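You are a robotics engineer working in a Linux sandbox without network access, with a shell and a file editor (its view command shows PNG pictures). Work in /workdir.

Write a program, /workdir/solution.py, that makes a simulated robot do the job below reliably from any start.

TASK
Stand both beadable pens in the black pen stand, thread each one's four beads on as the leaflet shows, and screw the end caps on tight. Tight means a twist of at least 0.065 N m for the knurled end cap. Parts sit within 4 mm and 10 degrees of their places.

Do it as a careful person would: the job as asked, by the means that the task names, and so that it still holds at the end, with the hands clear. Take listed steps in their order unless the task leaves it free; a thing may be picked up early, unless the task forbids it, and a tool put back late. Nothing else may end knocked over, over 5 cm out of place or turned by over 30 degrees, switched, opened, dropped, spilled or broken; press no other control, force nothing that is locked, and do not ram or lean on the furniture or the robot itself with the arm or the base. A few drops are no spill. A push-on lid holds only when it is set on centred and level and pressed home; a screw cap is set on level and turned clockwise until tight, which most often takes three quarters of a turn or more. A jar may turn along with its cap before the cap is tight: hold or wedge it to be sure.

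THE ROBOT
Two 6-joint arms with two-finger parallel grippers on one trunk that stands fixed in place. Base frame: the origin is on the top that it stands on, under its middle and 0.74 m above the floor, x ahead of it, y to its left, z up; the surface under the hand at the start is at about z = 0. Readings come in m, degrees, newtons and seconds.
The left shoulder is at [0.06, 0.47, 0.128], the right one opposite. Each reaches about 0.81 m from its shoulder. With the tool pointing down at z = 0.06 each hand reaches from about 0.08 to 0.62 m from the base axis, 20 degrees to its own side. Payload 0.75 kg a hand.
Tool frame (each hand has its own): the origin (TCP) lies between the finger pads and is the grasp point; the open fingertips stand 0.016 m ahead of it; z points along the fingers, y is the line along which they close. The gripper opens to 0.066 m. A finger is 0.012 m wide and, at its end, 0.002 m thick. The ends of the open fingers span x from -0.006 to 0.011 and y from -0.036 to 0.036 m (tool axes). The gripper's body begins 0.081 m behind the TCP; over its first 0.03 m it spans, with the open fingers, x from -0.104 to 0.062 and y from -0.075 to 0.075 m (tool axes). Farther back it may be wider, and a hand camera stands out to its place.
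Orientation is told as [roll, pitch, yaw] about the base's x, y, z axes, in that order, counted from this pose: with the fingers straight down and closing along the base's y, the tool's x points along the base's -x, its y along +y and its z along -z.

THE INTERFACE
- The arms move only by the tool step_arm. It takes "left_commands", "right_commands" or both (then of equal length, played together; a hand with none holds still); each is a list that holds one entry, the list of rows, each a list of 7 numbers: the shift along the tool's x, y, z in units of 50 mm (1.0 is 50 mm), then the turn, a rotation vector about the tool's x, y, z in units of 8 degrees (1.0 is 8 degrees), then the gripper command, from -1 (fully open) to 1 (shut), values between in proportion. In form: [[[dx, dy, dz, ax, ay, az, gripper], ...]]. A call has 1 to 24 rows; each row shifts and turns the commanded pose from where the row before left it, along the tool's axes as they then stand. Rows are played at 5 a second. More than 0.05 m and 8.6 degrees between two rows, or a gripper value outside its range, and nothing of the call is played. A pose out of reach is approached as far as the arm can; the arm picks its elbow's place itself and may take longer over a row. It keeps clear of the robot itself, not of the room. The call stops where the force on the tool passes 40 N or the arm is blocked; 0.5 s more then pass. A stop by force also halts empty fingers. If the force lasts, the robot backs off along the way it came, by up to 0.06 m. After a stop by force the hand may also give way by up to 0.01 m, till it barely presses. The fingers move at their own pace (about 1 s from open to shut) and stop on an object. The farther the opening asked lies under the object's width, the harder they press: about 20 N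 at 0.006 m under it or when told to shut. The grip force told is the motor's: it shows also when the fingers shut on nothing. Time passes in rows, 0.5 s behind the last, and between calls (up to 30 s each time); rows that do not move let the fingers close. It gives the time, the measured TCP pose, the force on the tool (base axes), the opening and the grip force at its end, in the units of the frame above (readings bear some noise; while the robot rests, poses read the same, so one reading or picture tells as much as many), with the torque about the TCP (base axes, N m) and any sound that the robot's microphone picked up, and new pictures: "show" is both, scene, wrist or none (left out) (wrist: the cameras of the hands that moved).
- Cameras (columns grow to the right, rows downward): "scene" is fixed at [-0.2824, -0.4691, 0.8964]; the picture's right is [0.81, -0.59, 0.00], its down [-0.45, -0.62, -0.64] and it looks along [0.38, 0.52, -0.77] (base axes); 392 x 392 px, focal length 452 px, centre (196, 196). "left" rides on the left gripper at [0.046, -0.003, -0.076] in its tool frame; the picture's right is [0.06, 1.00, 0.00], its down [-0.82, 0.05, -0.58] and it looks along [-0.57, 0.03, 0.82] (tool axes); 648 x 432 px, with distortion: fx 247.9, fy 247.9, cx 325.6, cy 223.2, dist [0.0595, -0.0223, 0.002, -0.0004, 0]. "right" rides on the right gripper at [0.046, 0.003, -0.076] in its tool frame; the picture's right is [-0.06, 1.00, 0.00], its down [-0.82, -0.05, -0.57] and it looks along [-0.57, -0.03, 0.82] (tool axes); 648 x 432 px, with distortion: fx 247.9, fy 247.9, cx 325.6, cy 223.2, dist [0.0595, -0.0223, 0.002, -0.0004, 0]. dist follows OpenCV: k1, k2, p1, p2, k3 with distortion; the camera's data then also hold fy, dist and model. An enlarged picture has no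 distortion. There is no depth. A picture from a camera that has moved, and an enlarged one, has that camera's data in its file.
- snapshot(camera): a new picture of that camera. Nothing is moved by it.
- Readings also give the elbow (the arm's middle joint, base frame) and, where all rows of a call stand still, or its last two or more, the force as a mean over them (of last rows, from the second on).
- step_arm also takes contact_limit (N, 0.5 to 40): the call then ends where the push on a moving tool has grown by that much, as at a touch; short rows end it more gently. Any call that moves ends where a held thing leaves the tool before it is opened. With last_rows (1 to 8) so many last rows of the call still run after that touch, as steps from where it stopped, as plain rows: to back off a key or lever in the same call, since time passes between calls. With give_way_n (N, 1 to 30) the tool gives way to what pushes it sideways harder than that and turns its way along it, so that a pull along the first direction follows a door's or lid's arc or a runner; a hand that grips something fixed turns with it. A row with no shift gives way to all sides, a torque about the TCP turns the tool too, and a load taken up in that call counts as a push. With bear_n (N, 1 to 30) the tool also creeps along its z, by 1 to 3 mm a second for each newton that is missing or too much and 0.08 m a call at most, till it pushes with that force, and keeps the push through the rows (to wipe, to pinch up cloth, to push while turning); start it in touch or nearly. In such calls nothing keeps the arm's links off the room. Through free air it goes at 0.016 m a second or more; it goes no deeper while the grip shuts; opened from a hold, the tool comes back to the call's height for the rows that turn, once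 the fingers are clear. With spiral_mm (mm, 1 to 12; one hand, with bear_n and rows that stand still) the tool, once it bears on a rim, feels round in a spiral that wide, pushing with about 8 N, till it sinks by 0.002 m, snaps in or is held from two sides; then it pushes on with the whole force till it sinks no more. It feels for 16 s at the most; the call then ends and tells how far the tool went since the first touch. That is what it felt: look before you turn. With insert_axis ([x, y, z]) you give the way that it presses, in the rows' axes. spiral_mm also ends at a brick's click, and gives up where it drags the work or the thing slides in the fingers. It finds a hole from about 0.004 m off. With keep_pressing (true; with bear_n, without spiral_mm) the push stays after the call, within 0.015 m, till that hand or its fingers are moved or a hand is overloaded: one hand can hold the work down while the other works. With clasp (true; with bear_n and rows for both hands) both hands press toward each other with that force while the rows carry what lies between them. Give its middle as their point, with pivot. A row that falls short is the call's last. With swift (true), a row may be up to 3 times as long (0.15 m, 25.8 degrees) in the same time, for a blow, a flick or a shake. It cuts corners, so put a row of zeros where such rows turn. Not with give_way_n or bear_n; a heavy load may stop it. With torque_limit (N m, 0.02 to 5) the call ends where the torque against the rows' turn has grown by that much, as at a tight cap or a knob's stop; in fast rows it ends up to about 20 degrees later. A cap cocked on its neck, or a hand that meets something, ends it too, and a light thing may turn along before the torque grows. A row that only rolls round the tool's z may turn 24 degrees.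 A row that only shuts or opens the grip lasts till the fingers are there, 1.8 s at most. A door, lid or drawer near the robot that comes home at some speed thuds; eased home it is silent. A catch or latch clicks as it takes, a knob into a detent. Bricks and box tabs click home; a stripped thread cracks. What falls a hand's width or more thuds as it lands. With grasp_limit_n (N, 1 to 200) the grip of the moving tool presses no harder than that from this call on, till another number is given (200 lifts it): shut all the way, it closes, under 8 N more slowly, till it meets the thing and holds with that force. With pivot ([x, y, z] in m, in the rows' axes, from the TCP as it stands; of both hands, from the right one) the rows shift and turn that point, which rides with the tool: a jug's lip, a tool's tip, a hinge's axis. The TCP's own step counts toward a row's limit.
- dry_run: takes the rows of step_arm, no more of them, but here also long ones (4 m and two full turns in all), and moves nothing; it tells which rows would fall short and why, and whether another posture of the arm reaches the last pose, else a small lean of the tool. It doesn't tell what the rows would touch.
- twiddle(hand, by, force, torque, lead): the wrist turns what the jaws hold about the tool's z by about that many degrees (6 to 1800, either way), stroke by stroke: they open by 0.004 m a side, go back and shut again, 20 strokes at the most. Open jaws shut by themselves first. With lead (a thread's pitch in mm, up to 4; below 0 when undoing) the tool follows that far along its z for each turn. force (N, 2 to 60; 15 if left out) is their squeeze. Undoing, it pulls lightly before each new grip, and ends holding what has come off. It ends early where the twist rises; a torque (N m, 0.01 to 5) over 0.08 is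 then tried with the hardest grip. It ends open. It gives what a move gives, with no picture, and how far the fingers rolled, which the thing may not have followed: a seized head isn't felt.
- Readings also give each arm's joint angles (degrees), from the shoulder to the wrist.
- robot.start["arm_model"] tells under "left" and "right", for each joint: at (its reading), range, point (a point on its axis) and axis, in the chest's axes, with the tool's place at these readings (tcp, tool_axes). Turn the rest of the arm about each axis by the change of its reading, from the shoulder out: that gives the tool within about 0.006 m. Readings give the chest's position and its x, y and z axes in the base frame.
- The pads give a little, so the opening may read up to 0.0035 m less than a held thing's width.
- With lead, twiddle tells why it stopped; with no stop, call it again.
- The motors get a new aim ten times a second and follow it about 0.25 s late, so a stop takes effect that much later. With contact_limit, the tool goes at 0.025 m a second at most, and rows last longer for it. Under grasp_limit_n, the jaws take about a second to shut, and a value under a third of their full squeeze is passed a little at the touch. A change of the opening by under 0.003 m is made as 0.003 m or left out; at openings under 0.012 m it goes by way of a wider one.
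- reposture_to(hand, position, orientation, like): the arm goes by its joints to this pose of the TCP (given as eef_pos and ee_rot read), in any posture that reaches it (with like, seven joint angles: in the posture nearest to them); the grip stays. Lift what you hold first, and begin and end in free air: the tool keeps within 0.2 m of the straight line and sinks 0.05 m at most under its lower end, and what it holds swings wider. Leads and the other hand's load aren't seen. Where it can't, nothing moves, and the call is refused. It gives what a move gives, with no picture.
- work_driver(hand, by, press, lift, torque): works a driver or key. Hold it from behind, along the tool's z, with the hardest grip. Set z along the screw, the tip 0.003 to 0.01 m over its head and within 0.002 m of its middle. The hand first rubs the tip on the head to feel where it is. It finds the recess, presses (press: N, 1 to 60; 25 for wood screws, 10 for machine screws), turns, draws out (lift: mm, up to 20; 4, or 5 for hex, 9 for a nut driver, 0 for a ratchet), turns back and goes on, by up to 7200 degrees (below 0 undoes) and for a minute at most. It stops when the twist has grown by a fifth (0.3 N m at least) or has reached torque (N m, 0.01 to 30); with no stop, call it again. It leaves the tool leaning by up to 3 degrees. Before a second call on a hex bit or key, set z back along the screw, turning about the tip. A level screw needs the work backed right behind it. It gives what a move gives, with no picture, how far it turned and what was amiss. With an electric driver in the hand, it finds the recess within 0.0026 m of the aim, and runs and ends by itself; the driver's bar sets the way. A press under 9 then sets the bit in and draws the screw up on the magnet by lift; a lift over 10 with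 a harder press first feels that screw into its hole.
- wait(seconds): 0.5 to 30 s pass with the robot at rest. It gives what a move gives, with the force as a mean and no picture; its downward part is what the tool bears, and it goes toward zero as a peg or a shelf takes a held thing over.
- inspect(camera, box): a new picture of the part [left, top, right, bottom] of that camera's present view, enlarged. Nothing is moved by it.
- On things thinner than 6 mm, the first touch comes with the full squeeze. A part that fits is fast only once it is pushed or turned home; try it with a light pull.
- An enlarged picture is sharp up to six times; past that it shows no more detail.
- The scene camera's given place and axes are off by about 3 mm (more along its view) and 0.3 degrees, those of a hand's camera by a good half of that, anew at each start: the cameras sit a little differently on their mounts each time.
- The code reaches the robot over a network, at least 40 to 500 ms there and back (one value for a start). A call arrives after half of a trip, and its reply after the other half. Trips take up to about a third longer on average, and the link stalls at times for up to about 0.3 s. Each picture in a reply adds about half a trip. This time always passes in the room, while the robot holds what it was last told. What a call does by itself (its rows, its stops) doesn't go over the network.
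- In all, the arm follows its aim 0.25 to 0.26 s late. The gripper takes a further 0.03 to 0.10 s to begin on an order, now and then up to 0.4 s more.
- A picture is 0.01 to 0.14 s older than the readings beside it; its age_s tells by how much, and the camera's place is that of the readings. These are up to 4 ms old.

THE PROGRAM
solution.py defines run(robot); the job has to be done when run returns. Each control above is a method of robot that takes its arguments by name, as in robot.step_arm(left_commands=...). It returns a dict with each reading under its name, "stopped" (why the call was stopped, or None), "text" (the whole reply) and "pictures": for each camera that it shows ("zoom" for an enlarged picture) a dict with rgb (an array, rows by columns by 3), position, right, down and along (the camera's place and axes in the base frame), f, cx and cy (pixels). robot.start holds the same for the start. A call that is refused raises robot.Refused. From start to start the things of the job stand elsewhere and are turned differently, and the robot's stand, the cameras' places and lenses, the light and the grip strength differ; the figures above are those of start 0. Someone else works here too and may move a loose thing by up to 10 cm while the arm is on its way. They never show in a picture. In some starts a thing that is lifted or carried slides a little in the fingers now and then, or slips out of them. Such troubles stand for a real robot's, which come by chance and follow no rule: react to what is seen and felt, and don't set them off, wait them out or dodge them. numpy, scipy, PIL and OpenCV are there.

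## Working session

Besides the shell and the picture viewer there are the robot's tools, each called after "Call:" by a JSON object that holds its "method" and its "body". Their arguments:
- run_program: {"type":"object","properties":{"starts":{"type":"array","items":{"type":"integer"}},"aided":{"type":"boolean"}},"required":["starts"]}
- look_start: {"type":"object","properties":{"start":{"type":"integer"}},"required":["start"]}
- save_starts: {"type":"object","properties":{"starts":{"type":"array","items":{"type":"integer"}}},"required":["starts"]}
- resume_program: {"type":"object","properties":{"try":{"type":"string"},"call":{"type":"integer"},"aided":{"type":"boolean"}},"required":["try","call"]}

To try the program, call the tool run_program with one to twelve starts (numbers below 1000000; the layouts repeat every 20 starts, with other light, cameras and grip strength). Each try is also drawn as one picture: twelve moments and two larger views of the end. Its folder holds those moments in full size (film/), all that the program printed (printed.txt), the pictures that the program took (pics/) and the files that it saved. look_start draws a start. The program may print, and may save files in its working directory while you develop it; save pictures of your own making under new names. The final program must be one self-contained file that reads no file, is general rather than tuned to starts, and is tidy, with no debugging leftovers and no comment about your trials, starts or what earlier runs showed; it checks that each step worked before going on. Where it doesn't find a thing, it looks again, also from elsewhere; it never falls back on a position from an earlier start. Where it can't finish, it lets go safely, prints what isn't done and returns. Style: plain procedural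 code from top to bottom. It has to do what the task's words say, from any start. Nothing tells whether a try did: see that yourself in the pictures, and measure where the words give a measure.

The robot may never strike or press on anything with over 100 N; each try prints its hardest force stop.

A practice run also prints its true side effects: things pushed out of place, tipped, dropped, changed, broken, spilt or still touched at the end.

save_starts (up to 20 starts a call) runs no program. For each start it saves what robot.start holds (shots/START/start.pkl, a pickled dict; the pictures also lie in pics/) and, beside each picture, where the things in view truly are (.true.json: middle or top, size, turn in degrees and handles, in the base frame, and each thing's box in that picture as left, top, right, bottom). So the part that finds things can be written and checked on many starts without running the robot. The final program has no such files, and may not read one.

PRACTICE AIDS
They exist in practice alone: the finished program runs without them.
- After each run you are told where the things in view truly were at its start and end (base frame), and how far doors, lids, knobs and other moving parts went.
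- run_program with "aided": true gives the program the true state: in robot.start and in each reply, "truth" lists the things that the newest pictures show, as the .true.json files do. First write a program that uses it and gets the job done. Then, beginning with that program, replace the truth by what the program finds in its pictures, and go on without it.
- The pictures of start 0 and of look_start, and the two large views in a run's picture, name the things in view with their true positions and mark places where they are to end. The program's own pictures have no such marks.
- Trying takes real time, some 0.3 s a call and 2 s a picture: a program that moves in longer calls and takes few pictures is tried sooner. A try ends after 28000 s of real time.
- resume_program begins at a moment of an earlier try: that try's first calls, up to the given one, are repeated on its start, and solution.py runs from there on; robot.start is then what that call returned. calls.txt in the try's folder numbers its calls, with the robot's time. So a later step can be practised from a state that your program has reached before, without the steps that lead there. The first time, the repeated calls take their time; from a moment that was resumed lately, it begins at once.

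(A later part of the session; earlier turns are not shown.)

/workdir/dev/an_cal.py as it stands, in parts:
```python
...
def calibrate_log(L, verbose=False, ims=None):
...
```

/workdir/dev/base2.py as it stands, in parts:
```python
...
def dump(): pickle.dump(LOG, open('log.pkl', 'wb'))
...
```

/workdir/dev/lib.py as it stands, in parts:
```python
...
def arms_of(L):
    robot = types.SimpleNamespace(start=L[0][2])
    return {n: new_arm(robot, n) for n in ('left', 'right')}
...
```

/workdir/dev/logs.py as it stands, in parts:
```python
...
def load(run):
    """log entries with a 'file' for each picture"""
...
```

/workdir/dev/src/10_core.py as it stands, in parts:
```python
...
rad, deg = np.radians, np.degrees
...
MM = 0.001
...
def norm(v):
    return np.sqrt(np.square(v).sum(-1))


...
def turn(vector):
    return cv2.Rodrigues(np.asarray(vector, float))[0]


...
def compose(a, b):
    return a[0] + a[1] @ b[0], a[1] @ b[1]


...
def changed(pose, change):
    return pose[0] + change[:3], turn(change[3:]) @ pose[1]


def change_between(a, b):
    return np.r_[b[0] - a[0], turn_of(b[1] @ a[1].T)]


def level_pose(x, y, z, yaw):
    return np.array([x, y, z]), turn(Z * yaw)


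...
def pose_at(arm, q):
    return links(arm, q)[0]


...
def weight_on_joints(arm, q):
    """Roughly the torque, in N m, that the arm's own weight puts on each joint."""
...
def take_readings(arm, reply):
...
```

```bash
cd /workdir/dev; cat src/30_plan.py src/40_calibrate.py
```

```text
# Keeping clear. The arm is a set of balls, and all else a set of rounded boxes.

HAND_BODY = np.array([[x, y, -100, 25] for x in (-8, 6) for y in range(-57, 58, 19)] +
                     [[50, 0, -83, 18], [-42, 0, -120, 25], [-80, 0, -127, 36], [0, 0, -145, 45], [0, 0, -195, 48]]) * MM
PINS = np.zeros((0, 2))
PEN_BALLS = np.array([[0, 0, z, 10 if abs(z) < 5 else 8] for z in range(-36, 97, 12)]) * MM
LEAFLET_LEAN = rad(20)


def hand_balls(opening):
    back = np.array([1, 5, 10, 16, 24, 34, 46, 61, 78]) * MM
    r = np.minimum(1.5 * MM + 0.26 * back, 20 * MM) / 2
    across = (-2 * MM - 0.28 * back + r, 3 * MM - 0.02 * back, 8 * MM + 0.28 * back - r)
    fingers = [np.c_[x, side * (opening / 2 + 0.05 * back + r), 16 * MM - back, r] for x in across for side in (-1, 1)]
    return np.vstack([*fingers, HAND_BODY])


def box_on(pose, middle, size, rounding=0.0):
    return pose[0] + pose[1] @ np.multiply(middle, MM), pose[1], np.multiply(size, MM / 2), rounding * MM


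def obstacles(world, without=()):
    """All that the arms must not touch, but for the things named."""
    floor = level_pose(0, 0, 0, 0)
    mast = X * 0.02, turn(Y * rad(-18))
    boxes = [box_on(floor, [0, 0, -500], [4000, 4000, 1000]), box_on(floor, [0, 0, 10], [0, 0, 40], 56),
             box_on(mast, [0, 0, 500], [0, 0, 1000], 34)]
    boxes += [box_on(floor, [0, side * 1080, 0], [4000, 1000, 4000]) for side in (-1, 1)]
    for board in world["boards"].values():
        boxes += [box_on(board, [0, 0, 0], [180, 160, 12]), box_on(board, [58, 0, 25], [33, 33, 50])]
        boxes += [box_on(board, [x, y, 7], [0, 0, 6], 2) for x, y in PINS]
    if world["stand"]:
        boxes.append(box_on(world["stand"], [0, 0, 24], [56, 140, 48]))
    if world["leaflet"]:
        face = compose(world["leaflet"], (np.zeros(3), turn(Y * LEAFLET_LEAN)))
        boxes += [box_on(face, [0, 0, 142], [0, 430, 284], 6), box_on(world["leaflet"], [150, 0, 135], [100, 430, 270])]
    else:
        boxes.append(box_on(floor, [500, 0, 0], [460, 800, 570]))
    for thing in world["things"]:
        if thing["pose"] is not None and not any(thing is other for other in without):
            if thing["form"] == "pen":
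                boxes += [box_on(thing["pose"], [0, 0, 30], [0, 0, 126], 9.5)]
            else:
                boxes += [box_on(thing["pose"], [0, 0, 0], [0, 0, 0], 9)]
    return [np.array(part) for part in zip(*boxes)]


def gaps(balls, boxes):
    """How far each ball is from each box."""
    middles, turns, halves, roundings = boxes
    beyond = np.abs((balls[:, :3] - middles[:, None]) @ turns) - halves[:, None]
    return (norm(np.maximum(beyond, 0)) + np.minimum(beyond.max(-1), 0) - roundings[:, None] - balls[:, 3]).T


def clearance(arm, q, balls, boxes):
    """The least gap between the arm at these joint angles and the boxes."""
    pose, (_, shoulder, elbow, wrist, _, _), _ = links(arm, q)
    limbs = np.vstack([np.linspace(wrist, elbow, 6)[1:], np.linspace(elbow, shoulder, 5)[1:3]])
    return gaps(np.vstack([np.c_[spread(pose, balls[:, :3]), balls[:, 3]], np.c_[limbs, np.full(7, 0.045)]]), boxes).min()


def strain(arm, q):
    """0 for an easy posture, growing toward the joints' limits, infinite at them."""
    low, high = arm["limits"].T.copy()
    low[2:5], high[3] = rad([22, -75, 25]), rad(75)
    room = deg(np.minimum(q - arm["offset"] - low, high - q + arm["offset"]))
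    return np.inf if room.min() < 4 else float(np.square(np.maximum(1 - room / 25, 0)).sum())


def holding(point, target, R):
    """The tool's pose that has a point of the tool at the target."""
    return target - R @ point, R


def raised(arm, q, height):
    """The posture with the tool lifted to a height, drawn in as far as the reach asks."""
    p, R = pose_at(arm, q)
    if p[2] >= height:
        return q
    wrist = np.r_[p[:2], height] - R[:, 2] * arm["hand"] - arm["shoulder"]
    flat = norm(wrist[:2])
    wrist[:2] *= np.clip(flat, 0.2, np.sqrt(max(0.585 ** 2 - wrist[2] ** 2, 0.04))) / flat
    lifted = joints_for(arm, (arm["shoulder"] + wrist + R[:, 2] * arm["hand"], R))
    return np.clip(lifted, arm["limits"][:, 0] + rad(8), arm["limits"][:, 1] - rad(8))


def travel(robot, world, arm, goal):
    """Takes the tool to a pose by the lowest way that keeps clear; gives why it was stopped, or None."""
    start, end = true_joints(arm), joints_for(arm, goal)
    boxes, balls = obstacles(world), hand_balls(arm["width"])
    if arm["load"]:
        load = PEN_BALLS if arm["load"]["form"] == "pen" else np.array([[0, 0, 0, 9 * MM]])
        balls = np.vstack([balls, np.c_[spread(arm["load"]["in_hand"], load[:, :3]), load[:, 3]]])
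    at_ends = [clearance(arm, q, balls, boxes) for q in (start, end)]
    best = -np.inf, None
    for height in (0, 0.06, 0.1, 0.14, 0.18, 0.22, 0.27, 0.33):
        stations = [start, raised(arm, start, height), raised(arm, end, height), end]
        spare = np.inf
        for q in [q for a, b in zip(stations, stations[1:]) for q in steps_between(arm, a, b, 0.015)]:
            wanted = min(0.02, *(gap + 0.3 * np.abs(q - at).max() * 0.3 for gap, at in zip(at_ends, (start, end))))
            spare = min(spare, clearance(arm, q, balls, boxes) - wanted)
        best = max(best, (spare, stations), key=lambda way: way[0])
        if spare > -2 * MM:
            break
    if best[0] < -15 * MM:
        return "no clear way"
    for before, q in zip(best[1], best[1][1:]):
        if np.abs(q - before).max() > 1e-6:
            stopped = drive(robot, arm, [q], 0.025 if arm["load"] else 0.04)
            if stopped:
                return stopped
    return None


def park(robot, world, arm):
    if not arm.get("parked"):
        arm["parked"] = not travel(robot, world, arm, (arm["shoulder"] + [0.2, 0, 0.18], DOWN))


def employ(robot, world, arm):
    """Gets the other arm out of this one's way."""
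    for other in world["arms"]:
        if other is not arm:
            park(robot, world, other)
    arm["parked"] = False


def viewpoints(world, arm, point, distances, pitches, slope=0.3):
    """The poses, with their joint angles, from which the hand's camera sees a point just over the fingertips."""
    boxes, balls, found = obstacles(world), hand_balls(FULL_OPENING), []
    for distance in distances:
        sighted = arm["camera"][0] + unit(Z - X * slope) * distance
        for pitch in pitches:
            for yaw in range(-180, 180, 20):
                pose = holding(sighted, point, tool_turn(yaw, pitch))
                q = joints_for(arm, pose)
                if strain(arm, q) < 0.7 and -40 < -arm["side"] * deg(q[0]) < 115 and clearance(arm, q, balls, boxes) > 0.015:
                    found.append((pose, q))
    return found


# Calibration. The joint readings are some degrees off, so each arm is set right by views of the boards' mats.

MAT_SIZE = 0.176, 0.156
ARM_DOUBT = np.r_[rad([3] * 6), rad([1e-6, 0.2, 0.3, 1, 1, 1e-6]), [2 * MM] * 3, rad([0.2] * 3)]


def sight_mat(world, view, name, centre, extent):
    """Finds a board's mat in a view and keeps the sighting for the calibration."""
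    guess, score = find_rectangle([view], MAT_SIZE, 6 * MM, centre, extent, rad(np.arange(-30, 31, 3)))
    if score < 0.25:
        return
    pose, share, information = fit([view], MAT, guess, [0.03] * 3 + [0.1] * 3, 12 * MM)
    if share > 0.7 and in_sight(view, project(view, spread(pose, MAT[0]["corners"]))).sum() >= 6:
        spread_of_errors = np.linalg.inv(information) + np.diag(np.r_[[0.4 * MM] * 3, [0.0015] * 3] ** 2)
        world["sightings"].append({"view": view, "board": name, "pose": compose(inverse(view["camera"]), pose),
                                   "weight": np.linalg.cholesky(np.linalg.inv(spread_of_errors)).T})
        world["boards"].setdefault(name, guess)
        solve_calibration(world)


def solve_calibration(world):
    """Sets the arms' errors and the boards' places so that all sightings agree."""
    arms, boards = world["arms"], world["boards"]
    for _ in range(4):
        errors = np.concatenate([arm[key] for arm in arms for key in ("offset", "flex", "mount")])
        rows = [np.eye(36, 36 + 3 * len(boards)) / np.tile(ARM_DOUBT, 2)[:, None]]
        misses = [errors / np.tile(ARM_DOUBT, 2)]
        for sighting in world["sightings"]:
            view, name = placed(sighting["view"]), sighting["board"]
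            arm, seen = view["arm"], compose(view["camera"], sighting["pose"])
            (_, R), pivots, axes = links(arm, view["q"] + reading_error(arm, view["q"]))
            by_joints = np.c_[np.cross(axes, seen[0] - pivots), axes].T * (name is not None)
            by_mount = np.block([[R, np.cross(R.T, seen[0] - view["camera"][0]).T], [0 * R, R]])
            row = np.zeros((6, rows[0].shape[1]))
            first = 18 * (arm is arms[1])
            row[:, first:first + 18] = np.c_[by_joints, by_joints * weight_on_joints(arm, view["q"]), by_mount]
            if name is not None:
                row[[0, 1, 5], 36 + 3 * list(boards).index(name) + np.arange(3)] = -1
            miss = sighting["weight"] @ change_between(boards.get(name, view["tool"]), seen)
            trust = (1 + miss @ miss / 16) ** -0.25
            rows.append(trust * sighting["weight"] @ row)
            misses.append(trust * miss)
        step = -np.linalg.lstsq(np.vstack(rows), np.concatenate(misses), rcond=1e-12)[0]
        for arm, values in zip(arms, (errors + step[:36]).reshape(2, 3, 6)):
            arm["offset"], arm["flex"], arm["mount"] = values
        for name, (x, y, yaw) in zip(list(boards), step[36:].reshape(-1, 3)):
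            boards[name] = changed(boards[name], np.array([x, y, 0, 0, 0, yaw]))


def most_unlike(options, taken):
    return max(options, key=lambda option: min(norm((option[1] - q) * [2, 1.5, 1.5, 1.5, 1.5, 0.5]) for q in taken))


def view_board(robot, world, arm, name, distances, count):
    """Sights a board from postures as unlike each other as can be."""
    taken = [true_joints(arm)]
    for _ in range(count):
        centre = world["boards"][name][0]
        options = viewpoints(world, arm, centre, distances, (-30, -10, 10, 30), 0.42)
        if options:
            pose, q = most_unlike(options, taken)
            taken.append(q)
            travel(robot, world, arm, pose)
            sight_mat(world, look(robot, arm, centre, 0.3), name, centre, (0.12, 0.12))
```

```bash
cd /workdir/dev; cat exp17.py harness.py logs.py lib.py an_cal.py an_lag.py
```

```text
def gather(robot, known):
    for t in robot.last.get('truth', []):
        key = t['name'] + (str(t['centre'][1] > -0.06) if t['name'] in ('bead board', 'knurled end cap') else '')
        known[key] = t
def run(robot):
    world = {"arms": [new_arm(robot, n) for n in ("left", "right")], "boards": {}, "stand": None, "leaflet": None, "things": [], "sightings": []}
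    known = {}; gather(robot, known)
    for arm in world['arms']:
        fix_aim(robot, arm); drive(robot, arm, [raised(arm, true_joints(arm), 0.32)])
    for arm in world['arms']:
        employ(robot, world, arm)
        centre = np.array([0.2, -0.04 + 0.19 * arm['side'], 0])
        pose, q = min(viewpoints(world, arm, centre, [0.44], [10], 0.42), key=lambda o: norm(o[1] - true_joints(arm)))
        print(travel(robot, world, arm, pose) or '', end='')
        note('tips'); look(robot, arm, spread(tool_pose(arm), Z * 0.012), 0.058)
        note('first'); sight_mat(world, look(robot, arm), arm['name'], centre, (0.36, 0.24)); gather(robot, known)
        note('cal'); view_board(robot, world, arm, arm['name'], (0.36, 0.44), 4); gather(robot, known)
    t = known['beaded pens leaflet']; R = turn(Z * rad(t['yaw'] + 90))
    world['leaflet'] = (np.r_[t['centre'][:2], 0] - R[:, 0] * 0.0965, R)
    for arm in world['arms'][::-1]:
        employ(robot, world, arm)
        note('cal'); view_board(robot, world, arm, 'left' if arm['name'] == 'right' else 'right', (0.4, 0.5), 3)
        centre = world['boards'][arm['name']][0]
        for dx, dy in ((-0.08, 0.07), (0.1, 0.07), (0.1, -0.1), (-0.08, -0.1)):
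            point = centre + [dx, dy * arm['side'], 0]
            options = viewpoints(world, arm, point, [0.33], [15]) or viewpoints(world, arm, point, [0.33, 0.38], [0, -15, 30])
            pose, q = min(options, key=lambda o: norm(o[1] - true_joints(arm)))
            print(travel(robot, world, arm, pose) or '', end='')
            note('survey'); look(robot, arm, point, 0.27); gather(robot, known)
        for key, t in known.items():
            if ('bead' in key.split() or 'cap' in key) and 'board' not in key and (t['centre'][1] > centre[1] - 0.19 if arm['side'] > 0 else t['centre'][1] < centre[1] + 0.19):
                note('far', key, t); look(robot, arm, np.array(t['centre']), 0.05)
    t = known['black pen stand']; world['stand'] = level_pose(*t['centre'][:2], 0, rad(t['yaw'] + 90))
    for key, t in known.items():
        if 'beadable' in key: world['things'].append(dict(form='pen', pose=level_pose(*t['centre'][:2], 0.05, 0)))
    rng = np.random.default_rng(int(abs(robot.start['right_eef_pos'][1]) * 1e4))
    for arm in world['arms']:
        employ(robot, world, arm)
        centre = world['boards'][arm['name']][0]
        note('cal'); view_board(robot, world, arm, arm['name'], (0.27, 0.33), 5)
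        set_opening(robot, arm, 0.03)
        for key, t in known.items():
            if ('bead' in key.split() or 'cap' in key) and 'board' not in key and (t['centre'][1] > centre[1] - 0.19 if arm['side'] > 0 else t['centre'][1] < centre[1] + 0.19):
                for distances, pitches in (((0.2,), (0, 15, 30)), ((0.135,), (-30, -15, 0, 15))):
                    options = viewpoints(world, arm, np.array(t['centre']), distances, pitches, 0.35)
                    if options and not travel(robot, world, arm, options[rng.integers(len(options))][0]):
                        note('near', key, t); look(robot, arm, np.array(t['centre']), 0.05)
        set_opening(robot, arm, 0.066)
    note('known', known, [(a['offset'], a['flex'], a['mount']) for a in world['arms']], world['boards'])
    print(len(world['sightings']), [(b[0] * 1000).round(1)[:2] for b in world['boards'].values()], [deg(a['offset']).round(1) for a in world['arms']])


# ---- development harness ----
import pickle as _pickle, time as _time
_LOG = []
def _strip(r):
    r = dict(r)
    if 'pictures' in r: r['pictures'] = {k: {a: b for a, b in c.items() if a != 'rgb'} | {'sum': int(c['rgb'][::7, ::7].sum())} for k, c in r['pictures'].items()}
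    return r
class _Logged:
    def __init__(s, robot): s._r = robot; s.start = robot.start; s.Refused = robot.Refused; s.last = robot.start; s.truth = {}; _LOG.append(('start', {}, _strip(robot.start), 0.0))
    def __getattr__(s, name):
        def call(**kw):
            r = getattr(s._r, name)(**kw); s.last = r
            _LOG.append((name, kw, _strip(r), _time.process_time())); return r
        return call
def note(*a): _LOG.append(('note', a, None, _time.process_time()))
_run = run
def run(robot):
    np.set_printoptions(precision=2, suppress=True, linewidth=200)
    try: _run(_Logged(robot))
    finally: _pickle.dump(_LOG, open('log.pkl', 'wb'))
import pickle, glob, numpy as np, cv2, os
np.set_printoptions(precision=2, suppress=True, linewidth=200)
def load(run):
    """log entries with a 'file' for each picture"""
    d = run if os.path.isdir(run) else '/workdir/runs/' + run
    if os.path.exists(d + '/log2.pkl'): return pickle.load(open(d + '/log2.pkl', 'rb'))
    L = pickle.load(open(d + '/log.pkl', 'rb'))
    files = {int(cv2.imread(f)[::7, ::7].sum()): os.path.abspath(f) for f in sorted(glob.glob(d + '/pics/*.png'))}
    for e in L:
        if e[2]:
            for c in e[2].get('pictures', {}).values(): c['file'] = files.get(c['sum'])
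    pickle.dump(L, open(d + '/log2.pkl', 'wb'))
    return L
def filled(r):
    r = dict(r)
    if 'pictures' in r: r['pictures'] = {k: dict(c, rgb=cv2.imread(c['file'])[..., ::-1].copy()) for k, c in r['pictures'].items()}
    return r
def sheet(ims, out='/workdir/tmp/m.png', cols=3, w=None, labels=None):
    if w: ims = [cv2.resize(i, (w, int(i.shape[0] * w / i.shape[1])), interpolation=cv2.INTER_AREA if i.shape[1] > w else cv2.INTER_CUBIC) for i in ims]
    H = max(i.shape[0] for i in ims); W = max(i.shape[1] for i in ims)
    M = np.zeros((H * ((len(ims) + cols - 1) // cols), W * cols, 3), np.uint8)
    for k, i in enumerate(ims):
        i = np.clip(i, 0, 255).astype(np.uint8)
        if i.ndim == 2: i = np.dstack([i] * 3)
        M[k // cols * H:k // cols * H + i.shape[0], k % cols * W:k % cols * W + i.shape[1]] = i
        if labels:
            for j, line in enumerate(str(labels[k]).split('\n')):
                for th, c in ((2, (0, 0, 0)), (1, (255, 255, 0))): cv2.putText(M, line, (k % cols * W + 2, k // cols * H + 10 + 11 * j), 0, 0.36, c, th, cv2.LINE_AA)
    cv2.imwrite(out, M[..., ::-1])
import glob, types, sys
from logs import *
src = ''.join(open(f).read() for f in sorted(glob.glob('/workdir/dev/src/*.py')))
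open('/workdir/tmp/built.py', 'w').write(src)
exec(compile(src, '/workdir/tmp/built.py', 'exec'), globals())
def arms_of(L):
    robot = types.SimpleNamespace(start=L[0][2])
    return {n: new_arm(robot, n) for n in ('left', 'right')}
def views_of(L, arms=None):
    """(index, last note, arm, picture entry) for each inspect, with the arms' readings kept up to date"""
    arms = arms or arms_of(L); tag = None
    for i, e in enumerate(L):
        if e[0] == 'note': tag = e[1]
        elif 'left_eef_pos' in e[2]:
            for a in arms.values(): take_readings(a, e[2])
        elif e[0] == 'inspect': yield i, tag, arms[e[1]['camera']], e[2]
def getview(arm, r): return view_of(arm, filled(r)['pictures']['zoom'])
def overlay(view, shape=None, pose=None, im=None, colour=(0, 255, 0), step=6, mask=False):
    im = (255 * (view['rgb'] / 255.) ** .8).astype(np.uint8) if im is None else im
    if mask: im[cv2.morphologyEx(view['hidden'], cv2.MORPH_GRADIENT, np.ones((2, 2))) > 0] = (255, 0, 255)
    if shape:
        for u in edges_of(view, shape, pose, step)[1]:
            if np.abs(u).max() < 2000: cv2.circle(im, tuple(np.round(u * 16).astype(int)), 12, colour, -1, cv2.LINE_AA, 4)
    return im
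from lib import *
import time
def calibrate_log(L, verbose=False, ims=None):
    arms=arms_of(L); world={"arms":list(arms.values()),"boards":{},"sightings":[]}
    known=[e[1][1] for e in L if e[0]=='note' and e[1][0]=='known'][0]
    B={'left':known['bead boardTrue']['centre'],'right':known['bead boardFalse']['centre']}
    for i,tag,arm,r in views_of(L,arms):
        if tag[0] in('first','cal'):
            v=getview(arm,r); n=len(world['sightings'])
            name=arm['name'] if tag[0]=='first' else min(B,key=lambda k:norm(project(v,np.array(B[k]))-[324,216]))
            c=world['boards'][name][0] if name in world['boards'] else np.array([0.2,-0.04+0.19*arm['side'],0])
            sight_mat(world,v,name,c,(0.12,0.12) if name in world['boards'] else (0.36,0.24))
            ok=len(world['sightings'])>n
            if ims is not None: ims.append((overlay(v,MAT,compose(v['camera'],world['sightings'][-1]['pose']) if ok else world['boards'].get(name,level_pose(*c,0)),colour=(0,255,0) if ok else (255,0,0)),f'{i} {arm["name"]} {name}'))
    return world,arms,known,B
if __name__=='__main__':
    L=load(sys.argv[1]); ims=[]; print('cpu',L[-1][3]); t=time.time()
    world,arms,known,B=calibrate_log(L,ims=ims); print(time.time()-t)
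    for s in world['sightings']:
        d=change_between(world['boards'][s['board']],compose(s['view']['camera'],s['pose']))
        print(s['view']['arm']['name'][0],s['board'][0],deg(s['view']['q']).round(),d[:3]*1000,deg(d[3:]),norm(s['weight']@d).round(1))
    for a in arms.values(): print(deg(a['offset']),deg(a['flex']),a['mount'][:3]*1000,deg(a['mount'][3:]))
    print([(b[0]*1000,deg(turn_of(b[1]))[2]) for b in world['boards'].values()])
    sheet([i[0] for i in ims],cols=6,w=230,labels=[i[1] for i in ims])
from lib import *
def lags(L):
    arms=arms_of(L); out={n:[] for n in arms}; cmd={n:a['read'] for n,a in arms.items()}
    for e in L:
        if e[0]=='step_arm':
            for n,a in arms.items():
                q0=a['q']; take_readings(a,e[2])
                if n+'_commands' in e[1]:
                    for row in e[1][n+'_commands'][0]: cmd[n]=compose(cmd[n],(np.array(row[:3])*.05,turn(rad(np.array(row[3:6])*8))))
                    if e[2]['stopped'] or 'out of reach' in e[2]['text']: cmd[n]=a['read']; continue
                    out[n].append((deg(a['q']-q0),deg(joints_for(a,cmd[n])-a['q']),weight_on_joints(a,a['q'])))
    return out
if __name__=='__main__':
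  for run in sys.argv[1:]:
    for n,o in lags(load(run)).items():
        D,E,W=(np.array(x) for x in zip(*o)); s=''
        for j in range(6):
            k=np.abs(D[:,j])>2
            A=np.c_[np.sign(D[k,j]),np.ones(k.sum()),W[k,j]*(j in(1,2,3,4))]; c=np.linalg.lstsq(A,E[k,j],rcond=None)[0]
            s+=f'| {c[0]:.2f} {c[1]:5.2f} {c[2]:5.2f} ~{(E[k,j]-A@c).std():.2f}'
        print(run[4:],n[0],s)
```

```bash
cd /workdir/dev; python an_lag.py 019_start104 019_start107 019_start112 019_start115 019_start116; python an_cal.py 019_start104
```

```text
start104 l | 0.28  0.02  0.00 ~0.17| 0.62  0.13 -0.19 ~0.23| 0.64 -0.61 -0.01 ~0.22| 0.25  0.03 -0.84 ~0.19| 0.22  0.12 -0.54 ~0.21| 0.51 -0.02  0.00 ~0.18
start104 r | 0.29  0.03  0.00 ~0.14| 0.48 -0.05 -0.14 ~0.17| 0.62 -1.07  0.18 ~0.22| 0.16 -0.01 -0.95 ~0.16| 0.19 -0.11 -0.67 ~0.22| 0.38  0.13  0.00 ~0.26
start107 l | 0.27  0.11  0.00 ~0.68| 0.50 -0.19 -0.11 ~0.27| 0.55 -1.41  0.23 ~0.34| 0.19 -0.00 -0.51 ~0.13| 0.18  0.21 -0.13 ~0.37| 0.43  0.06  0.00 ~0.56
start107 r | 0.27 -0.22  0.00 ~0.30| 0.54  0.16 -0.14 ~0.26| 0.56  0.28 -0.05 ~0.36| 0.23  0.49  0.18 ~0.20| 0.18 -0.39 -0.57 ~0.27| 0.53 -0.29  0.00 ~0.30
start112 l | 0.24 -0.02  0.00 ~0.20| 0.56 -0.12 -0.11 ~0.25| 0.62 -0.92  0.08 ~0.31| 0.17  0.03 -0.85 ~0.15| 0.22  0.03 -0.49 ~0.20| 0.43  0.02  0.00 ~0.27
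start112 r | 0.19 -0.08  0.00 ~0.19| 0.47  0.06 -0.14 ~0.26| 0.58  0.22 -0.24 ~0.26| 0.21  0.03 -0.90 ~0.14| 0.23 -0.05  0.08 ~0.25| 0.48 -0.06  0.00 ~0.18
start115 l | 0.20 -0.03  0.00 ~0.23| 0.58 -0.07 -0.17 ~0.27| 0.35  0.24 -0.17 ~0.33| 0.16  0.00 -0.90 ~0.16| 0.11 -0.07 -0.47 ~0.27| 0.41 -0.13  0.00 ~0.24
start115 r | 0.18 -0.01  0.00 ~0.23| 0.53 -0.23 -0.11 ~0.32| 0.55 -1.86  0.40 ~0.49| 0.16 -0.06 -1.28 ~0.17| 0.19  0.08 -0.88 ~0.34| 0.39  0.14  0.00 ~0.27
start116 l | 0.28  0.00  0.00 ~0.20| 0.61  0.06 -0.18 ~0.32| 0.56  1.09 -0.47 ~0.57| 0.16  0.01 -0.71 ~0.20| 0.16 -0.02  0.15 ~0.37| 0.40  0.06  0.00 ~0.29
start116 r | 0.18  0.12  0.00 ~0.53| 0.49 -0.16 -0.11 ~0.37| 0.53  0.55 -0.36 ~0.43| 0.21 -0.10 -0.20 ~0.28| 0.24  0.04  0.06 ~0.34| 0.43  0.08  0.00 ~0.50
cpu 9.400832308
3.2098190784454346
l l [-70.  -1.  68. -10. 115. -74.] [ 0.08  0.62 -2.21] [ 0.4  -0.27  0.04] 2.2
l l [ 16. -44. 132. -31.  95.  94.] [0.1  0.32 0.34] [-0.06  0.01 -0.03] 1.1
l l [ 16. -44. 132. -31.  95.  94.] [0.15 0.25 0.39] [-0.07  0.01 -0.03] 1.2
l l [ 16. -44. 132. -31.  95.  94.] [0.11 0.28 0.38] [-0.06  0.01 -0.03] 1.1
l l [-59.  20.  41.   2. 110. 158.] [ 0.19 -0.17 -0.05] [-0.39 -0.81 -0.01] 2.9
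r r [ 59. -17.  86.  -0. 121.  -1.] [ 2.07  1.34 -2.68] [-0.87 -0.05  0.08] 4.4
r r [115.   7.  87. -20. 105. 131.] [ 0.52 -0.45 -0.47] [-0.15 -0.02 -0.05] 1.3
r r [  8. -37. 108.  12. 102. -68.] [ 0.14 -0.57  0.5 ] [ 0.97 -0.38 -0.2 ] 7.1
r r [ 72.  23.  44.  -4. 118. 149.] [ 0.15  0.14 -0.51] [ 0.22 -0.2   0.14] 2.3
r r [ 22. -34. 102.  27.  91. 128.] [ 0.09  0.52 -0.51] [ 0.18 -0.2  -0.03] 1.7
r l [ 85.  32.  37.  -5. 101.  43.] [-0.67  0.07 -0.04] [-0.26 -0.16 -0.04] 2.5
r l [ 87.  -9. 111. -15.  49.  34.] [-0.12 -2.25  1.72] [ 0.38 -0.28 -0.13] 6.8
r l [ 31.  21.  61.  32.  93. -84.] [-0.38 -3.42  0.37] [ 0.42 -0.76 -0.39] 8.7
l r [-93.  -0.  90.  17.  65. -42.] [-0.76  0.72 -0.98] [-0.15 -0.97  0.95] 7.7
l r [-49.   8.  80. -24.  73.  47.] [-0.46  0.23  0.08] [ 0.15 -0.15 -0.03] 2.0
l r [-71.   9.  89.  -7.  51.   6.] [-0.08 -0.12  0.93] [-0.05 -0.13  0.09] 2.3
l l [-13. -19. 128. -33.  70.  92.] [0.14 0.14 0.02] [ 0.17 -0.02 -0.11] 1.7
l l [-97. -13. 131.  32.  59. -99.] [0.06 0.13 0.05] [-0.35 -0.13 -0.02] 2.3
l l [-41.  13.  77. -27. 103. -71.] [-0.04  0.37 -0.09] [-0.02 -0.34  0.03] 1.4
l l [-73. -19. 113.  17.  61. 136.] [ 0.09  0.1  -0.67] [-0.13 -0.45  0.01] 1.9
l l [ -51.  -17.  124.  -19.   47. -148.] [ 0.22  0.24 -0.45] [-0.21 -0.36  0.08] 1.8
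r r [104. -19. 137. -28.  70. 115.] [ 0.71 -0.33  0.57] [-0.13 -0.   -0.15] 2.7
r r [ 75.  35.  58. -12. 112. 153.] [-0.3  -0.34 -0.35] [ 0.25 -0.1   0.12] 2.6
r r [  52.  -15.  115.   -0.   66. -167.] [-0.62  0.44 -0.02] [ 0.36 -0.49  0.02] 2.6
r r [-32. -68. 152.  32.  91. -89.] [-1.94 -0.48  1.67] [ 0.78  0.49 -0.17] 9.6
r r [ 49. -13. 115.  12.  73. 107.] [ 0.71 -0.25 -0.27] [ 0.32 -0.05  0.03] 2.3
[-0.86 -0.06 -0.77  1.33  1.49  4.78] [-0.   -0.04  0.12  0.24 -0.01  0.  ] [-0.08 -1.7   2.22] [0.03 0.13 0.05]
[ 0.32 -0.13  0.16 -1.91  3.25 -0.01] [-0.    0.01 -0.06  0.6   0.07  0.  ] [ 0.49  0.59 -0.16] [ 0.18  0.28 -0.  ]
[(array([243.7 , 133.05,   0.  ]), np.float64(0.073383295714931)), (array([ 241.04, -247.75,    0.  ]), np.float64(-0.043245148428041266))]
```

```bash
cd /workdir/dev; cat exp18.py | head -50; ls ../runs/019_start104; cat ../runs/019_start104/printed.txt; python - <<'E'
from lib import *
L=load('019_start104')
known=[e[1][1] for e in L if e[0]=='note' and e[1][0]=='known'][0]
for k,t in known.items(): print(k,t)
E
```

```text
import re
def rows_for(arm, poses):
    poses = [pose_at(arm, arm['aim']), *poses]
    moves = [compose(inverse(a), b) for a, b in zip(poses, poses[1:])]
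    return [[*map(float, p / 0.05), *map(float, deg(turn_of(R)) / 8), -1.0] for p, R in moves]
def run(robot):
    world = {"arms": [new_arm(robot, n) for n in ("left", "right")], "boards": {}, "stand": None, "leaflet": None, "things": [], "sightings": []}
    for arm in world['arms']:
        drive(robot, arm, [raised(arm, true_joints(arm), 0.32)])
    shown = 0
    for arm in world['arms']:
        employ(robot, world, arm)
        travel(robot, world, arm, (np.array([0.17, 0.22 * arm['side'], 0.25]), tool_turn(-70 * arm['side'], 0)))
        for z in (0.02, 0.1, 0.17, 0.25):
            for az in (0, 45, 90, 120):
                for dyaw in (0, 90, 170):
                    d = turn(Z * rad(az * arm['side'])) @ X
                    yaw = az * arm['side'] + 180 * -arm['side'] + dyaw * arm['side']
                    R = tool_turn(yaw, 0); radii = np.linspace(0.23, 0.02, 22)
                    poses = [(np.array([0.17, 0.2 * arm['side'], z]), R)] + [(d * r + Z * z, R) for r in radii]
                    try: text = robot.dry_run(**{arm['name'] + '_commands': [rows_for(arm, poses)]})['text']
                    except robot.Refused as e: text = 'refused ' + str(e)
                    note('dry', arm['name'], z, az, dyaw, poses, text)
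                    if shown < 2: print(text[:500]); shown += 1
    arm = world['arms'][1]
    p = arm['read'][0]
    r = robot.reposture_to(hand='right', position=[float(v) for v in p], orientation=[float(v) for v in Rotation.from_matrix(arm['read'][1] @ DOWN).as_euler('xyz', degrees=True)])
    print(p, r['right_eef_pos'], r['clock'], r['text'][-200:], pose_at(arm, arm['aim'])[0] * 1000)
calls.txt
film
film.png
log.pkl
log2.pkl
pics
printed.txt
solution.py
26 [array([243.7, 133.1]), array([ 241. , -247.8])] [array([-0.9, -0.1, -0.8,  1.3,  1.5,  4.8]), array([ 0.3, -0.1,  0.2, -1.9,  3.2, -0. ])]
black pen stand {'name': 'black pen stand', 'centre': [0.265, -0.04, 0.024], 'size': [0.14, 0.056, 0.048], 'yaw': -84.0, 'tilt': 0, 'foot_top_z': [0.0, 0.048]}
pink beadable pen {'name': 'pink beadable pen', 'centre': [0.308, 0.135, 0.078], 'size': [0.019, 0.019, 0.136], 'yaw': -90.0, 'tilt': 0, 'foot_top_z': [0.01, 0.146]}
purple round bead {'name': 'purple round bead', 'centre': [0.276, -0.216, 0.014], 'size': [0.018, 0.018, 0.016], 'yaw': 7.0, 'tilt': 0, 'foot_top_z': [0.006, 0.022]}
gold spacer bead {'name': 'gold spacer bead', 'centre': [0.344, 0.221, 0.004], 'size': [0.015, 0.015, 0.008], 'yaw': -157.0, 'tilt': 0, 'foot_top_z': [0.0, 0.008]}
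white faceted bead {'name': 'white faceted bead', 'centre': [0.299, -0.305, 0.013], 'size': [0.018, 0.018, 0.014], 'yaw': -113.0, 'tilt': 0, 'foot_top_z': [0.006, 0.02]}
red round bead {'name': 'red round bead', 'centre': [0.292, 0.066, 0.014], 'size': [0.018, 0.018, 0.016], 'yaw': -163.0, 'tilt': 0, 'foot_top_z': [0.006, 0.022]}
teal beadable pen {'name': 'teal beadable pen', 'centre': [0.308, -0.245, 0.078], 'size': [0.019, 0.019, 0.136], 'yaw': -90.0, 'tilt': 0, 'foot_top_z': [0.01, 0.146]}
blue round bead {'name': 'blue round bead', 'centre': [0.244, 0.093, 0.014], 'size': [0.018, 0.018, 0.016], 'yaw': 112.0, 'tilt': 0, 'foot_top_z': [0.006, 0.022]}
yellow faceted bead {'name': 'yellow faceted bead', 'centre': [0.163, 0.16, 0.013], 'size': [0.018, 0.018, 0.014], 'yaw': 61.0, 'tilt': 0, 'foot_top_z': [0.006, 0.02]}
silver spacer bead {'name': 'silver spacer bead', 'centre': [0.311, -0.198, 0.01], 'size': [0.015, 0.015, 0.008], 'yaw': -104.0, 'tilt': 0, 'foot_top_z': [0.006, 0.014]}
green round bead {'name': 'green round bead', 'centre': [0.255, -0.286, 0.014], 'size': [0.018, 0.018, 0.016], 'yaw': -68.0, 'tilt': 0, 'foot_top_z': [0.006, 0.022]}
knurled end capTrue {'name': 'knurled end cap', 'centre': [0.342, 0.043, 0.007], 'size': [0.014, 0.014, 0.014], 'yaw': -139.0, 'tilt': 88, 'foot_top_z': [-0.003, 0.016]}
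bead boardTrue {'name': 'bead board', 'centre': [0.25, 0.135, 0.025], 'size': [0.16, 0.18, 0.05], 'yaw': -90.0, 'tilt': 0, 'foot_top_z': [0.0, 0.05]}
beaded pens leaflet {'name': 'beaded pens leaflet', 'centre': [0.505, -0.024, 0.133], 'size': [0.42, 0.193, 0.265], 'yaw': -83.0, 'tilt': 0, 'foot_top_z': [0.0, 0.265]}
bead boardFalse {'name': 'bead board', 'centre': [0.25, -0.245, 0.025], 'size': [0.16, 0.18, 0.05], 'yaw': -90.0, 'tilt': 0, 'foot_top_z': [0.0, 0.05]}
pink t-shirt {'name': 'pink t-shirt', 'centre': [0.512, -0.511, 0.026], 'corners': [[0.401, -0.476, 0.005], [0.45, -0.59, 0.031], [0.611, -0.602, 0.007], [0.546, -0.401, 0.008]], 'top_z': 0.073, 'own_corners': [[0.53, -0.518, 0.001], [0.496, -0.46, 0.001], [0.474, -0.424, 0.005], [0.579, -0.584, 0.001]], 'lies_open': 0.24, 'neck': [0.511, -0.396, 0.001]}
knurled end capFalse {'name': 'knurled end cap', 'centre': [0.144, -0.221, 0.007], 'size': [0.014, 0.014, 0.014], 'yaw': -82.0, 'tilt': 90, 'foot_top_z': [-0.003, 0.017]}
```

```bash
cd /workdir/dev; cat > an_model.py <<'E'
from an_cal import *
from scipy.optimize import least_squares
import pickle
RUNS=['019_start%d'%k for k in (104,107,112,115,116)]
if not os.path.exists('/workdir/tmp/sight.pkl'):
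    D=[]
    for run in RUNS:
        L=load(run); world,arms,known,B=calibrate_log(L)
        # last direction of motion per joint at each view
        a2=arms_of(L); hist={n:[a['q']] for n,a in a2.items()}; way={}
        for i,e in enumerate(L):
            if e[0]!='note' and 'left_eef_pos' in e[2]:
                for n,a in a2.items():
                    take_readings(a,e[2]); hist[n].append(a['q'])
        S=[]
        for s in world['sightings']:
            v=s['view']; n=v['arm']['name']; H=np.array(hist[n]); k=np.argmin(norm(H-v['q']))
            w=np.zeros(6)
            for j in range(6):
                for m in range(k-1,-1,-1):
                    if abs(H[m,j]-H[k,j])>rad(.6): w[j]=np.sign(H[k,j]-H[m,j]); break
            if S and S[-1]['arm']==n and norm(S[-1]['q']-v['q'])<.01: continue
            S.append(dict(arm=n,q=v['q'],way=w,on_tool=v['on_tool'],pose=s['pose'],weight=s['weight'],board=s['board']))
        D.append((run,{n:{k:v for k,v in a.items()} for n,a in arms.items()},S,B))
    pickle.dump(D,open('/workdir/tmp/sight.pkl','wb'))
D=pickle.load(open('/workdir/tmp/sight.pkl','rb'))
def solve(arm,S,B,terms,scale=1.0,free_board=False):
    S=[s for s in S if s['arm']==arm['name']]
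    pri={'off':rad([3]*6),'mount':np.r_[[2*MM]*3,rad([.2]*3)],'flex':rad([1e-6,.2,.3,1,1,1e-6]),'gsign':rad([1e-6,1e-6,1e-6,.5,.5,1e-6]),'way':rad([.3]*6),'gain':np.full(6,.01),
         'sin':rad([.4]*6),'cos':rad([.4]*6),'len':np.full(6,3*MM),'base':rad([.5]*3),'scale':np.array([.02]),'sin2':rad([.3]*6),'cos2':rad([.3]*6),'board':np.tile([5*MM,5*MM,.02],2)}
    keys=['off','mount']+terms; sig=np.concatenate([pri[k] for k in keys]); cuts=np.cumsum([len(pri[k]) for k in keys])[:-1]
    W=[weight_on_joints(arm,s['q']) for s in S]
    def res(x,raw=False):
        P=dict(zip(keys,np.split(x*sig,cuts))); out=[]; a=dict(arm)
        if 'len' in P: a['shoulder']=arm['shoulder']+P['len'][:3]; a['upper']+=P['len'][3]; a['fore']+=P['len'][4]; a['hand']+=P['len'][5]
        for s,w in zip(S,W):
            q=s['q']; g=lambda k:P.get(k,0)
            t=pose_at(a,q+P['off']+g('flex')*w+g('gsign')*np.tanh(w/.05)+g('way')*s['way']+g('gain')*(q-rad([0,0,90,0,90,0]))+g('sin')*np.sin(q)+g('cos')*np.cos(q)+g('sin2')*np.sin(2*q)+g('cos2')*np.cos(2*q))
            if 'base' in P: R=turn(P['base']); t=(a['shoulder']+R@(t[0]-a['shoulder']),R@t[1])
            sc=scale*(1+(P['scale'][0] if 'scale' in P else 0))
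            seen=compose(compose(t,changed(s['on_tool'],P['mount'])),s['pose']); cam=compose(t,changed(s['on_tool'],P['mount']))[0]
            top=seen[0]+seen[1][:,2]*.006; seen=(cam+(top-cam)*sc-seen[1][:,2]*.006,seen[1])
            b=P['board'].reshape(2,3)[int(s['board']=='left')] if 'board' in P else np.zeros(3)
            d=change_between(level_pose(*(np.array(B[s['board']][:2])+b[:2]),0,b[2]),seen)
            out.append(d if raw else s['weight']@d)
        return (np.array(out),P) if raw else np.r_[np.concatenate(out),x]
    r=least_squares(res,np.zeros(len(sig)),loss='soft_l1',f_scale=3,max_nfev=15)
    d,P=res(r.x,True); J=r.jac
    return 2*r.cost+np.linalg.slogdet(J.T@J)[1],d,P,S
if __name__=='__main__':
    for terms in eval(sys.argv[1]):
        out=[solve(a,S,B,terms) for run,arms,S,B in D for a in arms.values()]
        d=np.vstack([o[1] for o in out])
        print(terms,round(sum(o[0] for o in out)),np.array([o[0] for o in out]).round(),'rms',d[:,:3].std(0)*1000,deg(d[:,3:].std(0)))
        if len(sys.argv)>2:
            for k in terms: print(k,'\n',np.array([o[2][k] for o in out])*(1000 if k in('len','board','scale','gain') else 57.3))
E
time python an_model.py "[[],['flex'],['flex','scale'],['flex','scale','gsign'],['flex','scale','way'],['flex','scale','gain'],['flex','scale','sin','cos'],['flex','scale','len'],['flex','scale','base'],['flex','scale','board']]"
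```

```text
[] 4265 [264. 905. 204. 381. 327. 583. 457. 423. 372. 349.] rms [1.85 1.64 1.44] [0.39 0.52 0.17]
['flex'] 3998 [259. 872. 204. 378. 310. 497. 369. 428. 376. 305.] rms [1.72 1.43 1.32] [0.4  0.5  0.18]
['flex', 'scale'] 3995 [263. 866. 207. 378. 314. 498. 360. 421. 380. 309.] rms [1.7  1.38 1.36] [0.4  0.5  0.18]
['flex', 'scale', 'gsign'] 3913 [267. 834. 213. 376. 321. 449. 366. 407. 364. 316.] rms [1.51 1.45 1.37] [0.41 0.49 0.18]
['flex', 'scale', 'way'] 3927 [274. 821. 222. 370. 325. 495. 353. 407. 354. 306.] rms [1.53 1.42 1.25] [0.4  0.49 0.21]
['flex', 'scale', 'gain'] 3910 [275. 863. 212. 372. 305. 476. 365. 373. 359. 310.] rms [1.58 1.22 1.21] [0.41 0.49 0.21]
['flex', 'scale', 'sin', 'cos'] 3747 [259. 827. 199. 371. 292. 476. 353. 343. 346. 282.] rms [1.46 1.2  1.17] [0.4  0.47 0.23]
['flex', 'scale', 'len'] 2244 [209. 294. 169. 196. 212. 207. 211. 264. 208. 275.] rms [0.54 0.78 0.7 ] [0.32 0.34 0.13]
['flex', 'scale', 'base'] 3558 [227. 724. 206. 335. 288. 498. 361. 328. 340. 249.] rms [1.65 1.37 1.26] [0.41 0.41 0.16]
['flex', 'scale', 'board'] 2295 [188. 327. 174. 190. 226. 205. 216. 271. 215. 282.] rms [0.59 0.74 0.75] [0.33 0.33 0.12]
real	1m24.889s
user	1m15.578s
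sys	0m0.416s
```

```bash
cd /workdir/dev; time python an_model.py "[['flex','scale','len'],['flex','scale','board']]" v; python - <<'E'
import pickle
D=pickle.load(open('/workdir/tmp/sight.pkl','rb'))
for run,arms,S,B in D: print(run,B,[a['shoulder'] for a in arms.values()])
from lib import *
for run,arms,S,B in D:
    L=load(run); print(L[0][2]['chest position'],L[0][2]['chest axes'])
E
```

```text
['flex', 'scale', 'len'] 2244 [209. 294. 169. 196. 212. 207. 211. 264. 208. 275.] rms [0.54 0.78 0.7 ] [0.32 0.34 0.13]
flex 
 [[-0.   -0.    0.02  0.32  0.05 -0.  ]
 [-0.    0.08 -0.18  0.67  0.45  0.  ]
 [-0.    0.05  0.29  0.28  0.07 -0.  ]
 [ 0.    0.04 -0.15  0.2   0.59  0.  ]
 [-0.    0.06  0.3   0.23  0.15  0.  ]
 [-0.    0.05 -0.11  0.15 -0.07 -0.  ]
 [ 0.    0.03 -0.09  0.14  0.11  0.  ]
 [ 0.    0.14  0.06  0.28  0.33 -0.  ]
 [-0.    0.   -0.3   0.66  0.35  0.  ]
 [-0.    0.09 -0.03 -0.62 -0.21  0.  ]]
scale 
 [[-0.34]
 [ 9.09]
 [-6.08]
 [13.71]
 [ 4.6 ]
 [ 1.37]
 [-5.42]
 [ 4.71]
 [-3.53]
 [-1.85]]
len 
 [[  4.76  -0.97  -0.19  -0.19   0.36   0.81]
 [  9.     1.49   1.95   0.7    3.89  -0.69]
 [ -1.97  -2.17   1.09  -0.41  -0.72   0.57]
 [  4.51  -1.59   2.72   2.94   3.67  -0.19]
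 [ -5.89  -0.15   3.15   0.4    2.19   1.13]
 [-11.11  -1.66   2.75   1.32   2.27  -0.63]
 [ -6.64   0.46   1.56  -0.67  -0.64  -0.31]
 [ -1.59   1.66   4.37   2.54   4.47   1.24]
 [  8.62  -1.3    3.1    0.31   0.07   0.68]
 [  0.78   2.11  -0.38   0.14   1.49  -2.4 ]]
['flex', 'scale', 'board'] 2295 [188. 327. 174. 190. 226. 205. 216. 271. 215. 282.] rms [0.59 0.74 0.75] [0.33 0.33 0.12]
flex 
 [[-0.   -0.   -0.01  0.37  0.26 -0.  ]
 [-0.    0.06  0.03  0.8   0.2  -0.  ]
 [-0.    0.05  0.26  0.14 -0.11 -0.  ]
 [-0.    0.04 -0.16  0.15  0.56 -0.  ]
 [-0.    0.06  0.32  0.14 -0.21  0.  ]
 [-0.    0.04 -0.06  0.06 -0.23  0.  ]
 [ 0.    0.04 -0.05 -0.03 -0.08  0.  ]
 [-0.    0.13  0.16  0.18 -0.19  0.  ]
 [-0.    0.02 -0.29  0.37  0.03  0.  ]
 [-0.    0.07  0.02 -0.39 -0.15  0.  ]]
scale 
 [[-1.41]
 [-1.46]
 [-4.24]
 [ 1.23]
 [-0.83]
 [-6.64]
 [-4.26]
 [-6.58]
 [-4.73]
 [-4.32]]
board 
 [[ -2.03   1.93  14.21  -3.09   1.64  15.17]
 [ -8.02  -5.2  -12.46  -2.92  -7.58 -10.5 ]
 [  0.31   1.04  -6.34   1.29   1.79  -6.06]
 [ -3.68  -2.4   -1.81  -0.09  -6.9   -3.31]
 [  0.17   1.76  -4.9    2.5    0.4   -7.94]
 [  6.07   1.84  18.44   1.47  -0.74  18.72]
 [  1.39  -3.17  -3.87   4.67  -2.9   -6.35]
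 [ -2.73  -4.36   8.33  -2.74  -8.29   3.84]
 [ -0.79   4.31  11.1   -4.99   3.71  11.36]
 [ -1.08  -2.3    5.11  -1.03  -2.45   2.59]]
019_start104 {'left': [0.25, 0.135, 0.025], 'right': [0.25, -0.245, 0.025]} [array([0.06  , 0.4699, 0.1281]), array([ 0.06  , -0.4701,  0.1281])]
019_start107 {'left': [0.15, 0.185, 0.025], 'right': [0.15, -0.195, 0.025]} [array([0.0599, 0.47  , 0.128 ]), array([ 0.0599, -0.47  ,  0.128 ])]
019_start112 {'left': [0.2, 0.185, 0.025], 'right': [0.2, -0.195, 0.025]} [array([0.0601, 0.47  , 0.128 ]), array([ 0.0601, -0.47  ,  0.128 ])]
019_start115 {'left': [0.3, 0.185, 0.025], 'right': [0.3, -0.195, 0.025]} [array([0.06  , 0.4699, 0.1278]), array([ 0.06  , -0.4701,  0.1278])]
019_start116 {'left': [0.2, 0.085, 0.025], 'right': [0.2, -0.295, 0.025]} [array([0.0601, 0.4701, 0.1278]), array([ 0.0601, -0.4699,  0.1278])]
[0.0, -0.0001, 0.1281] [[1.0, 0.0, 0.0], [0.0, 1.0, 0.0], [0.0, 0.0, 1.0]]
[-0.0001, -0.0, 0.128] [[1.0, 0.0, 0.0], [0.0, 1.0, 0.0], [0.0, 0.0, 1.0]]
[0.0001, 0.0, 0.128] [[1.0, 0.0, 0.0], [0.0, 1.0, 0.0], [0.0, 0.0, 1.0]]
[-0.0, -0.0001, 0.1278] [[1.0, 0.0, 0.0], [0.0, 1.0, 0.0], [0.0, 0.0, 1.0]]
[0.0001, 0.0001, 0.1278] [[1.0, 0.0004, 0.0], [-0.0004, 1.0, 0.0], [0.0, 0.0, 1.0]]
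real	0m15.791s
user	0m14.014s
sys	0m0.152s
```

```bash
cd /workdir/dev; python - <<'E'
s=open('an_model.py').read()
s=s.replace("'len':np.full(6,3*MM),","'len':np.r_[[1e-6]*3,[2*MM]*3],'shift':np.array([8,3,3])*MM,")
s=s.replace("        for s,w in zip(S,W):","        if 'shift' in P: a['shoulder']=a['shoulder']+P['shift']\n        for s,w in zip(S,W):")
s=s.replace("('len','board','scale','gain')","('len','board','scale','gain','shift')").replace("for k in terms: print","for k in sys.argv[2].split(','): print")
open('an_model.py','w').write(s)
E
time python an_model.py "[['shift'],['flex','shift'],['flex','shift','scale'],['flex','shift','base'],['flex','shift','len'],['flex','shift','way'],['flex','shift','gsign'],['flex','shift','sin','cos'],['flex','shift','gain']]";  python an_model.py "[['flex','shift','scale']]" off,shift,scale,flex
```

```text
['shift'] 2397 [190. 364. 175. 242. 222. 204. 195. 318. 207. 279.] rms [0.66 0.97 0.98] [0.37 0.39 0.13]
['flex', 'shift'] 2314 [198. 321. 165. 245. 213. 203. 202. 301. 194. 273.] rms [0.65 0.94 0.84] [0.32 0.35 0.13]
['flex', 'shift', 'scale'] 2330 [202. 325. 164. 237. 217. 206. 203. 305. 197. 274.] rms [0.62 0.89 0.82] [0.32 0.35 0.13]
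['flex', 'shift', 'base'] 1988 [155. 244. 161. 225. 190. 204. 201. 208. 197. 204.] rms [0.54 0.82 0.8 ] [0.34 0.26 0.12]
['flex', 'shift', 'len'] 2236 [203. 295. 170. 221. 208. 195. 207. 265. 199. 272.] rms [0.59 0.83 0.75] [0.32 0.34 0.13]
['flex', 'shift', 'way'] 2476 [219. 323. 190. 272. 235. 217. 217. 301. 212. 290.] rms [0.58 0.9  0.81] [0.31 0.32 0.14]
['flex', 'shift', 'gsign'] 2348 [203. 320. 171. 249. 219. 209. 204. 287. 203. 281.] rms [0.61 0.89 0.82] [0.32 0.35 0.14]
['flex', 'shift', 'sin', 'cos'] 2284 [205. 298. 167. 242. 216. 206. 212. 266. 208. 263.] rms [0.52 0.72 0.74] [0.32 0.32 0.14]
['flex', 'shift', 'gain'] 2382 [215. 322. 179. 244. 225. 206. 212. 286. 210. 285.] rms [0.57 0.82 0.76] [0.32 0.33 0.14]
['flex', 'shift', 'scale'] 2330 [202. 325. 164. 237. 217. 206. 203. 305. 197. 274.] rms [0.62 0.89 0.82] [0.32 0.35 0.13]
off 
 [[-0.47 -0.4  -0.1   1.32  1.45  5.18]
 [ 0.64 -0.51  0.61 -1.91  3.16  0.28]
 [-0.31 -0.47 -0.89  1.36  0.01  1.78]
 [ 0.2   0.02  0.35 -0.18  1.14  2.66]
 [-1.14 -0.07 -0.56  3.61 -2.15  4.13]
 [-0.3   0.03  0.55  0.71 -2.95  0.42]
 [ 0.41 -0.24  0.15 -1.19 -1.59 -1.88]
 [ 1.11 -0.3   0.83 -3.63 -0.81 -0.68]
 [-0.51 -0.08  1.01  0.82  2.19  2.84]
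 [ 0.78  0.05  0.29 -2.35 -0.08 -0.89]]
shift 
 [[  5.09  -1.05  -0.4 ]
 [ 10.54   2.84   0.87]
 [ -2.15  -1.82   0.93]
 [  4.89   1.09   2.77]
 [ -4.66  -1.1    2.49]
 [-10.6   -0.28   3.27]
 [ -7.31   1.04   1.6 ]
 [  1.13   4.47   4.78]
 [  8.79  -1.57   2.89]
 [  0.99   2.4   -0.15]]
scale 
 [[-0.61]
 [-0.48]
 [-5.54]
 [ 8.5 ]
 [ 2.  ]
 [-2.51]
 [-4.26]
 [ 0.3 ]
 [-3.36]
 [-4.64]]
flex 
 [[ 0.   -0.    0.01  0.36  0.07  0.  ]
 [-0.    0.04 -0.1   0.85  0.19  0.  ]
 [ 0.    0.06  0.28  0.22  0.09  0.  ]
 [ 0.    0.03 -0.08  0.31  0.21  0.  ]
 [ 0.    0.05  0.27  0.37  0.04 -0.  ]
 [ 0.    0.03 -0.13  0.26 -0.11 -0.  ]
 [-0.    0.04 -0.04  0.09  0.11 -0.  ]
 [ 0.    0.08 -0.04  0.54  0.11 -0.  ]
 [-0.    0.01 -0.32  0.64  0.33 -0.  ]
 [-0.    0.07  0.01 -0.4  -0.2  -0.  ]]
real	1m6.409s
user	0m58.264s
sys	0m0.131s
```

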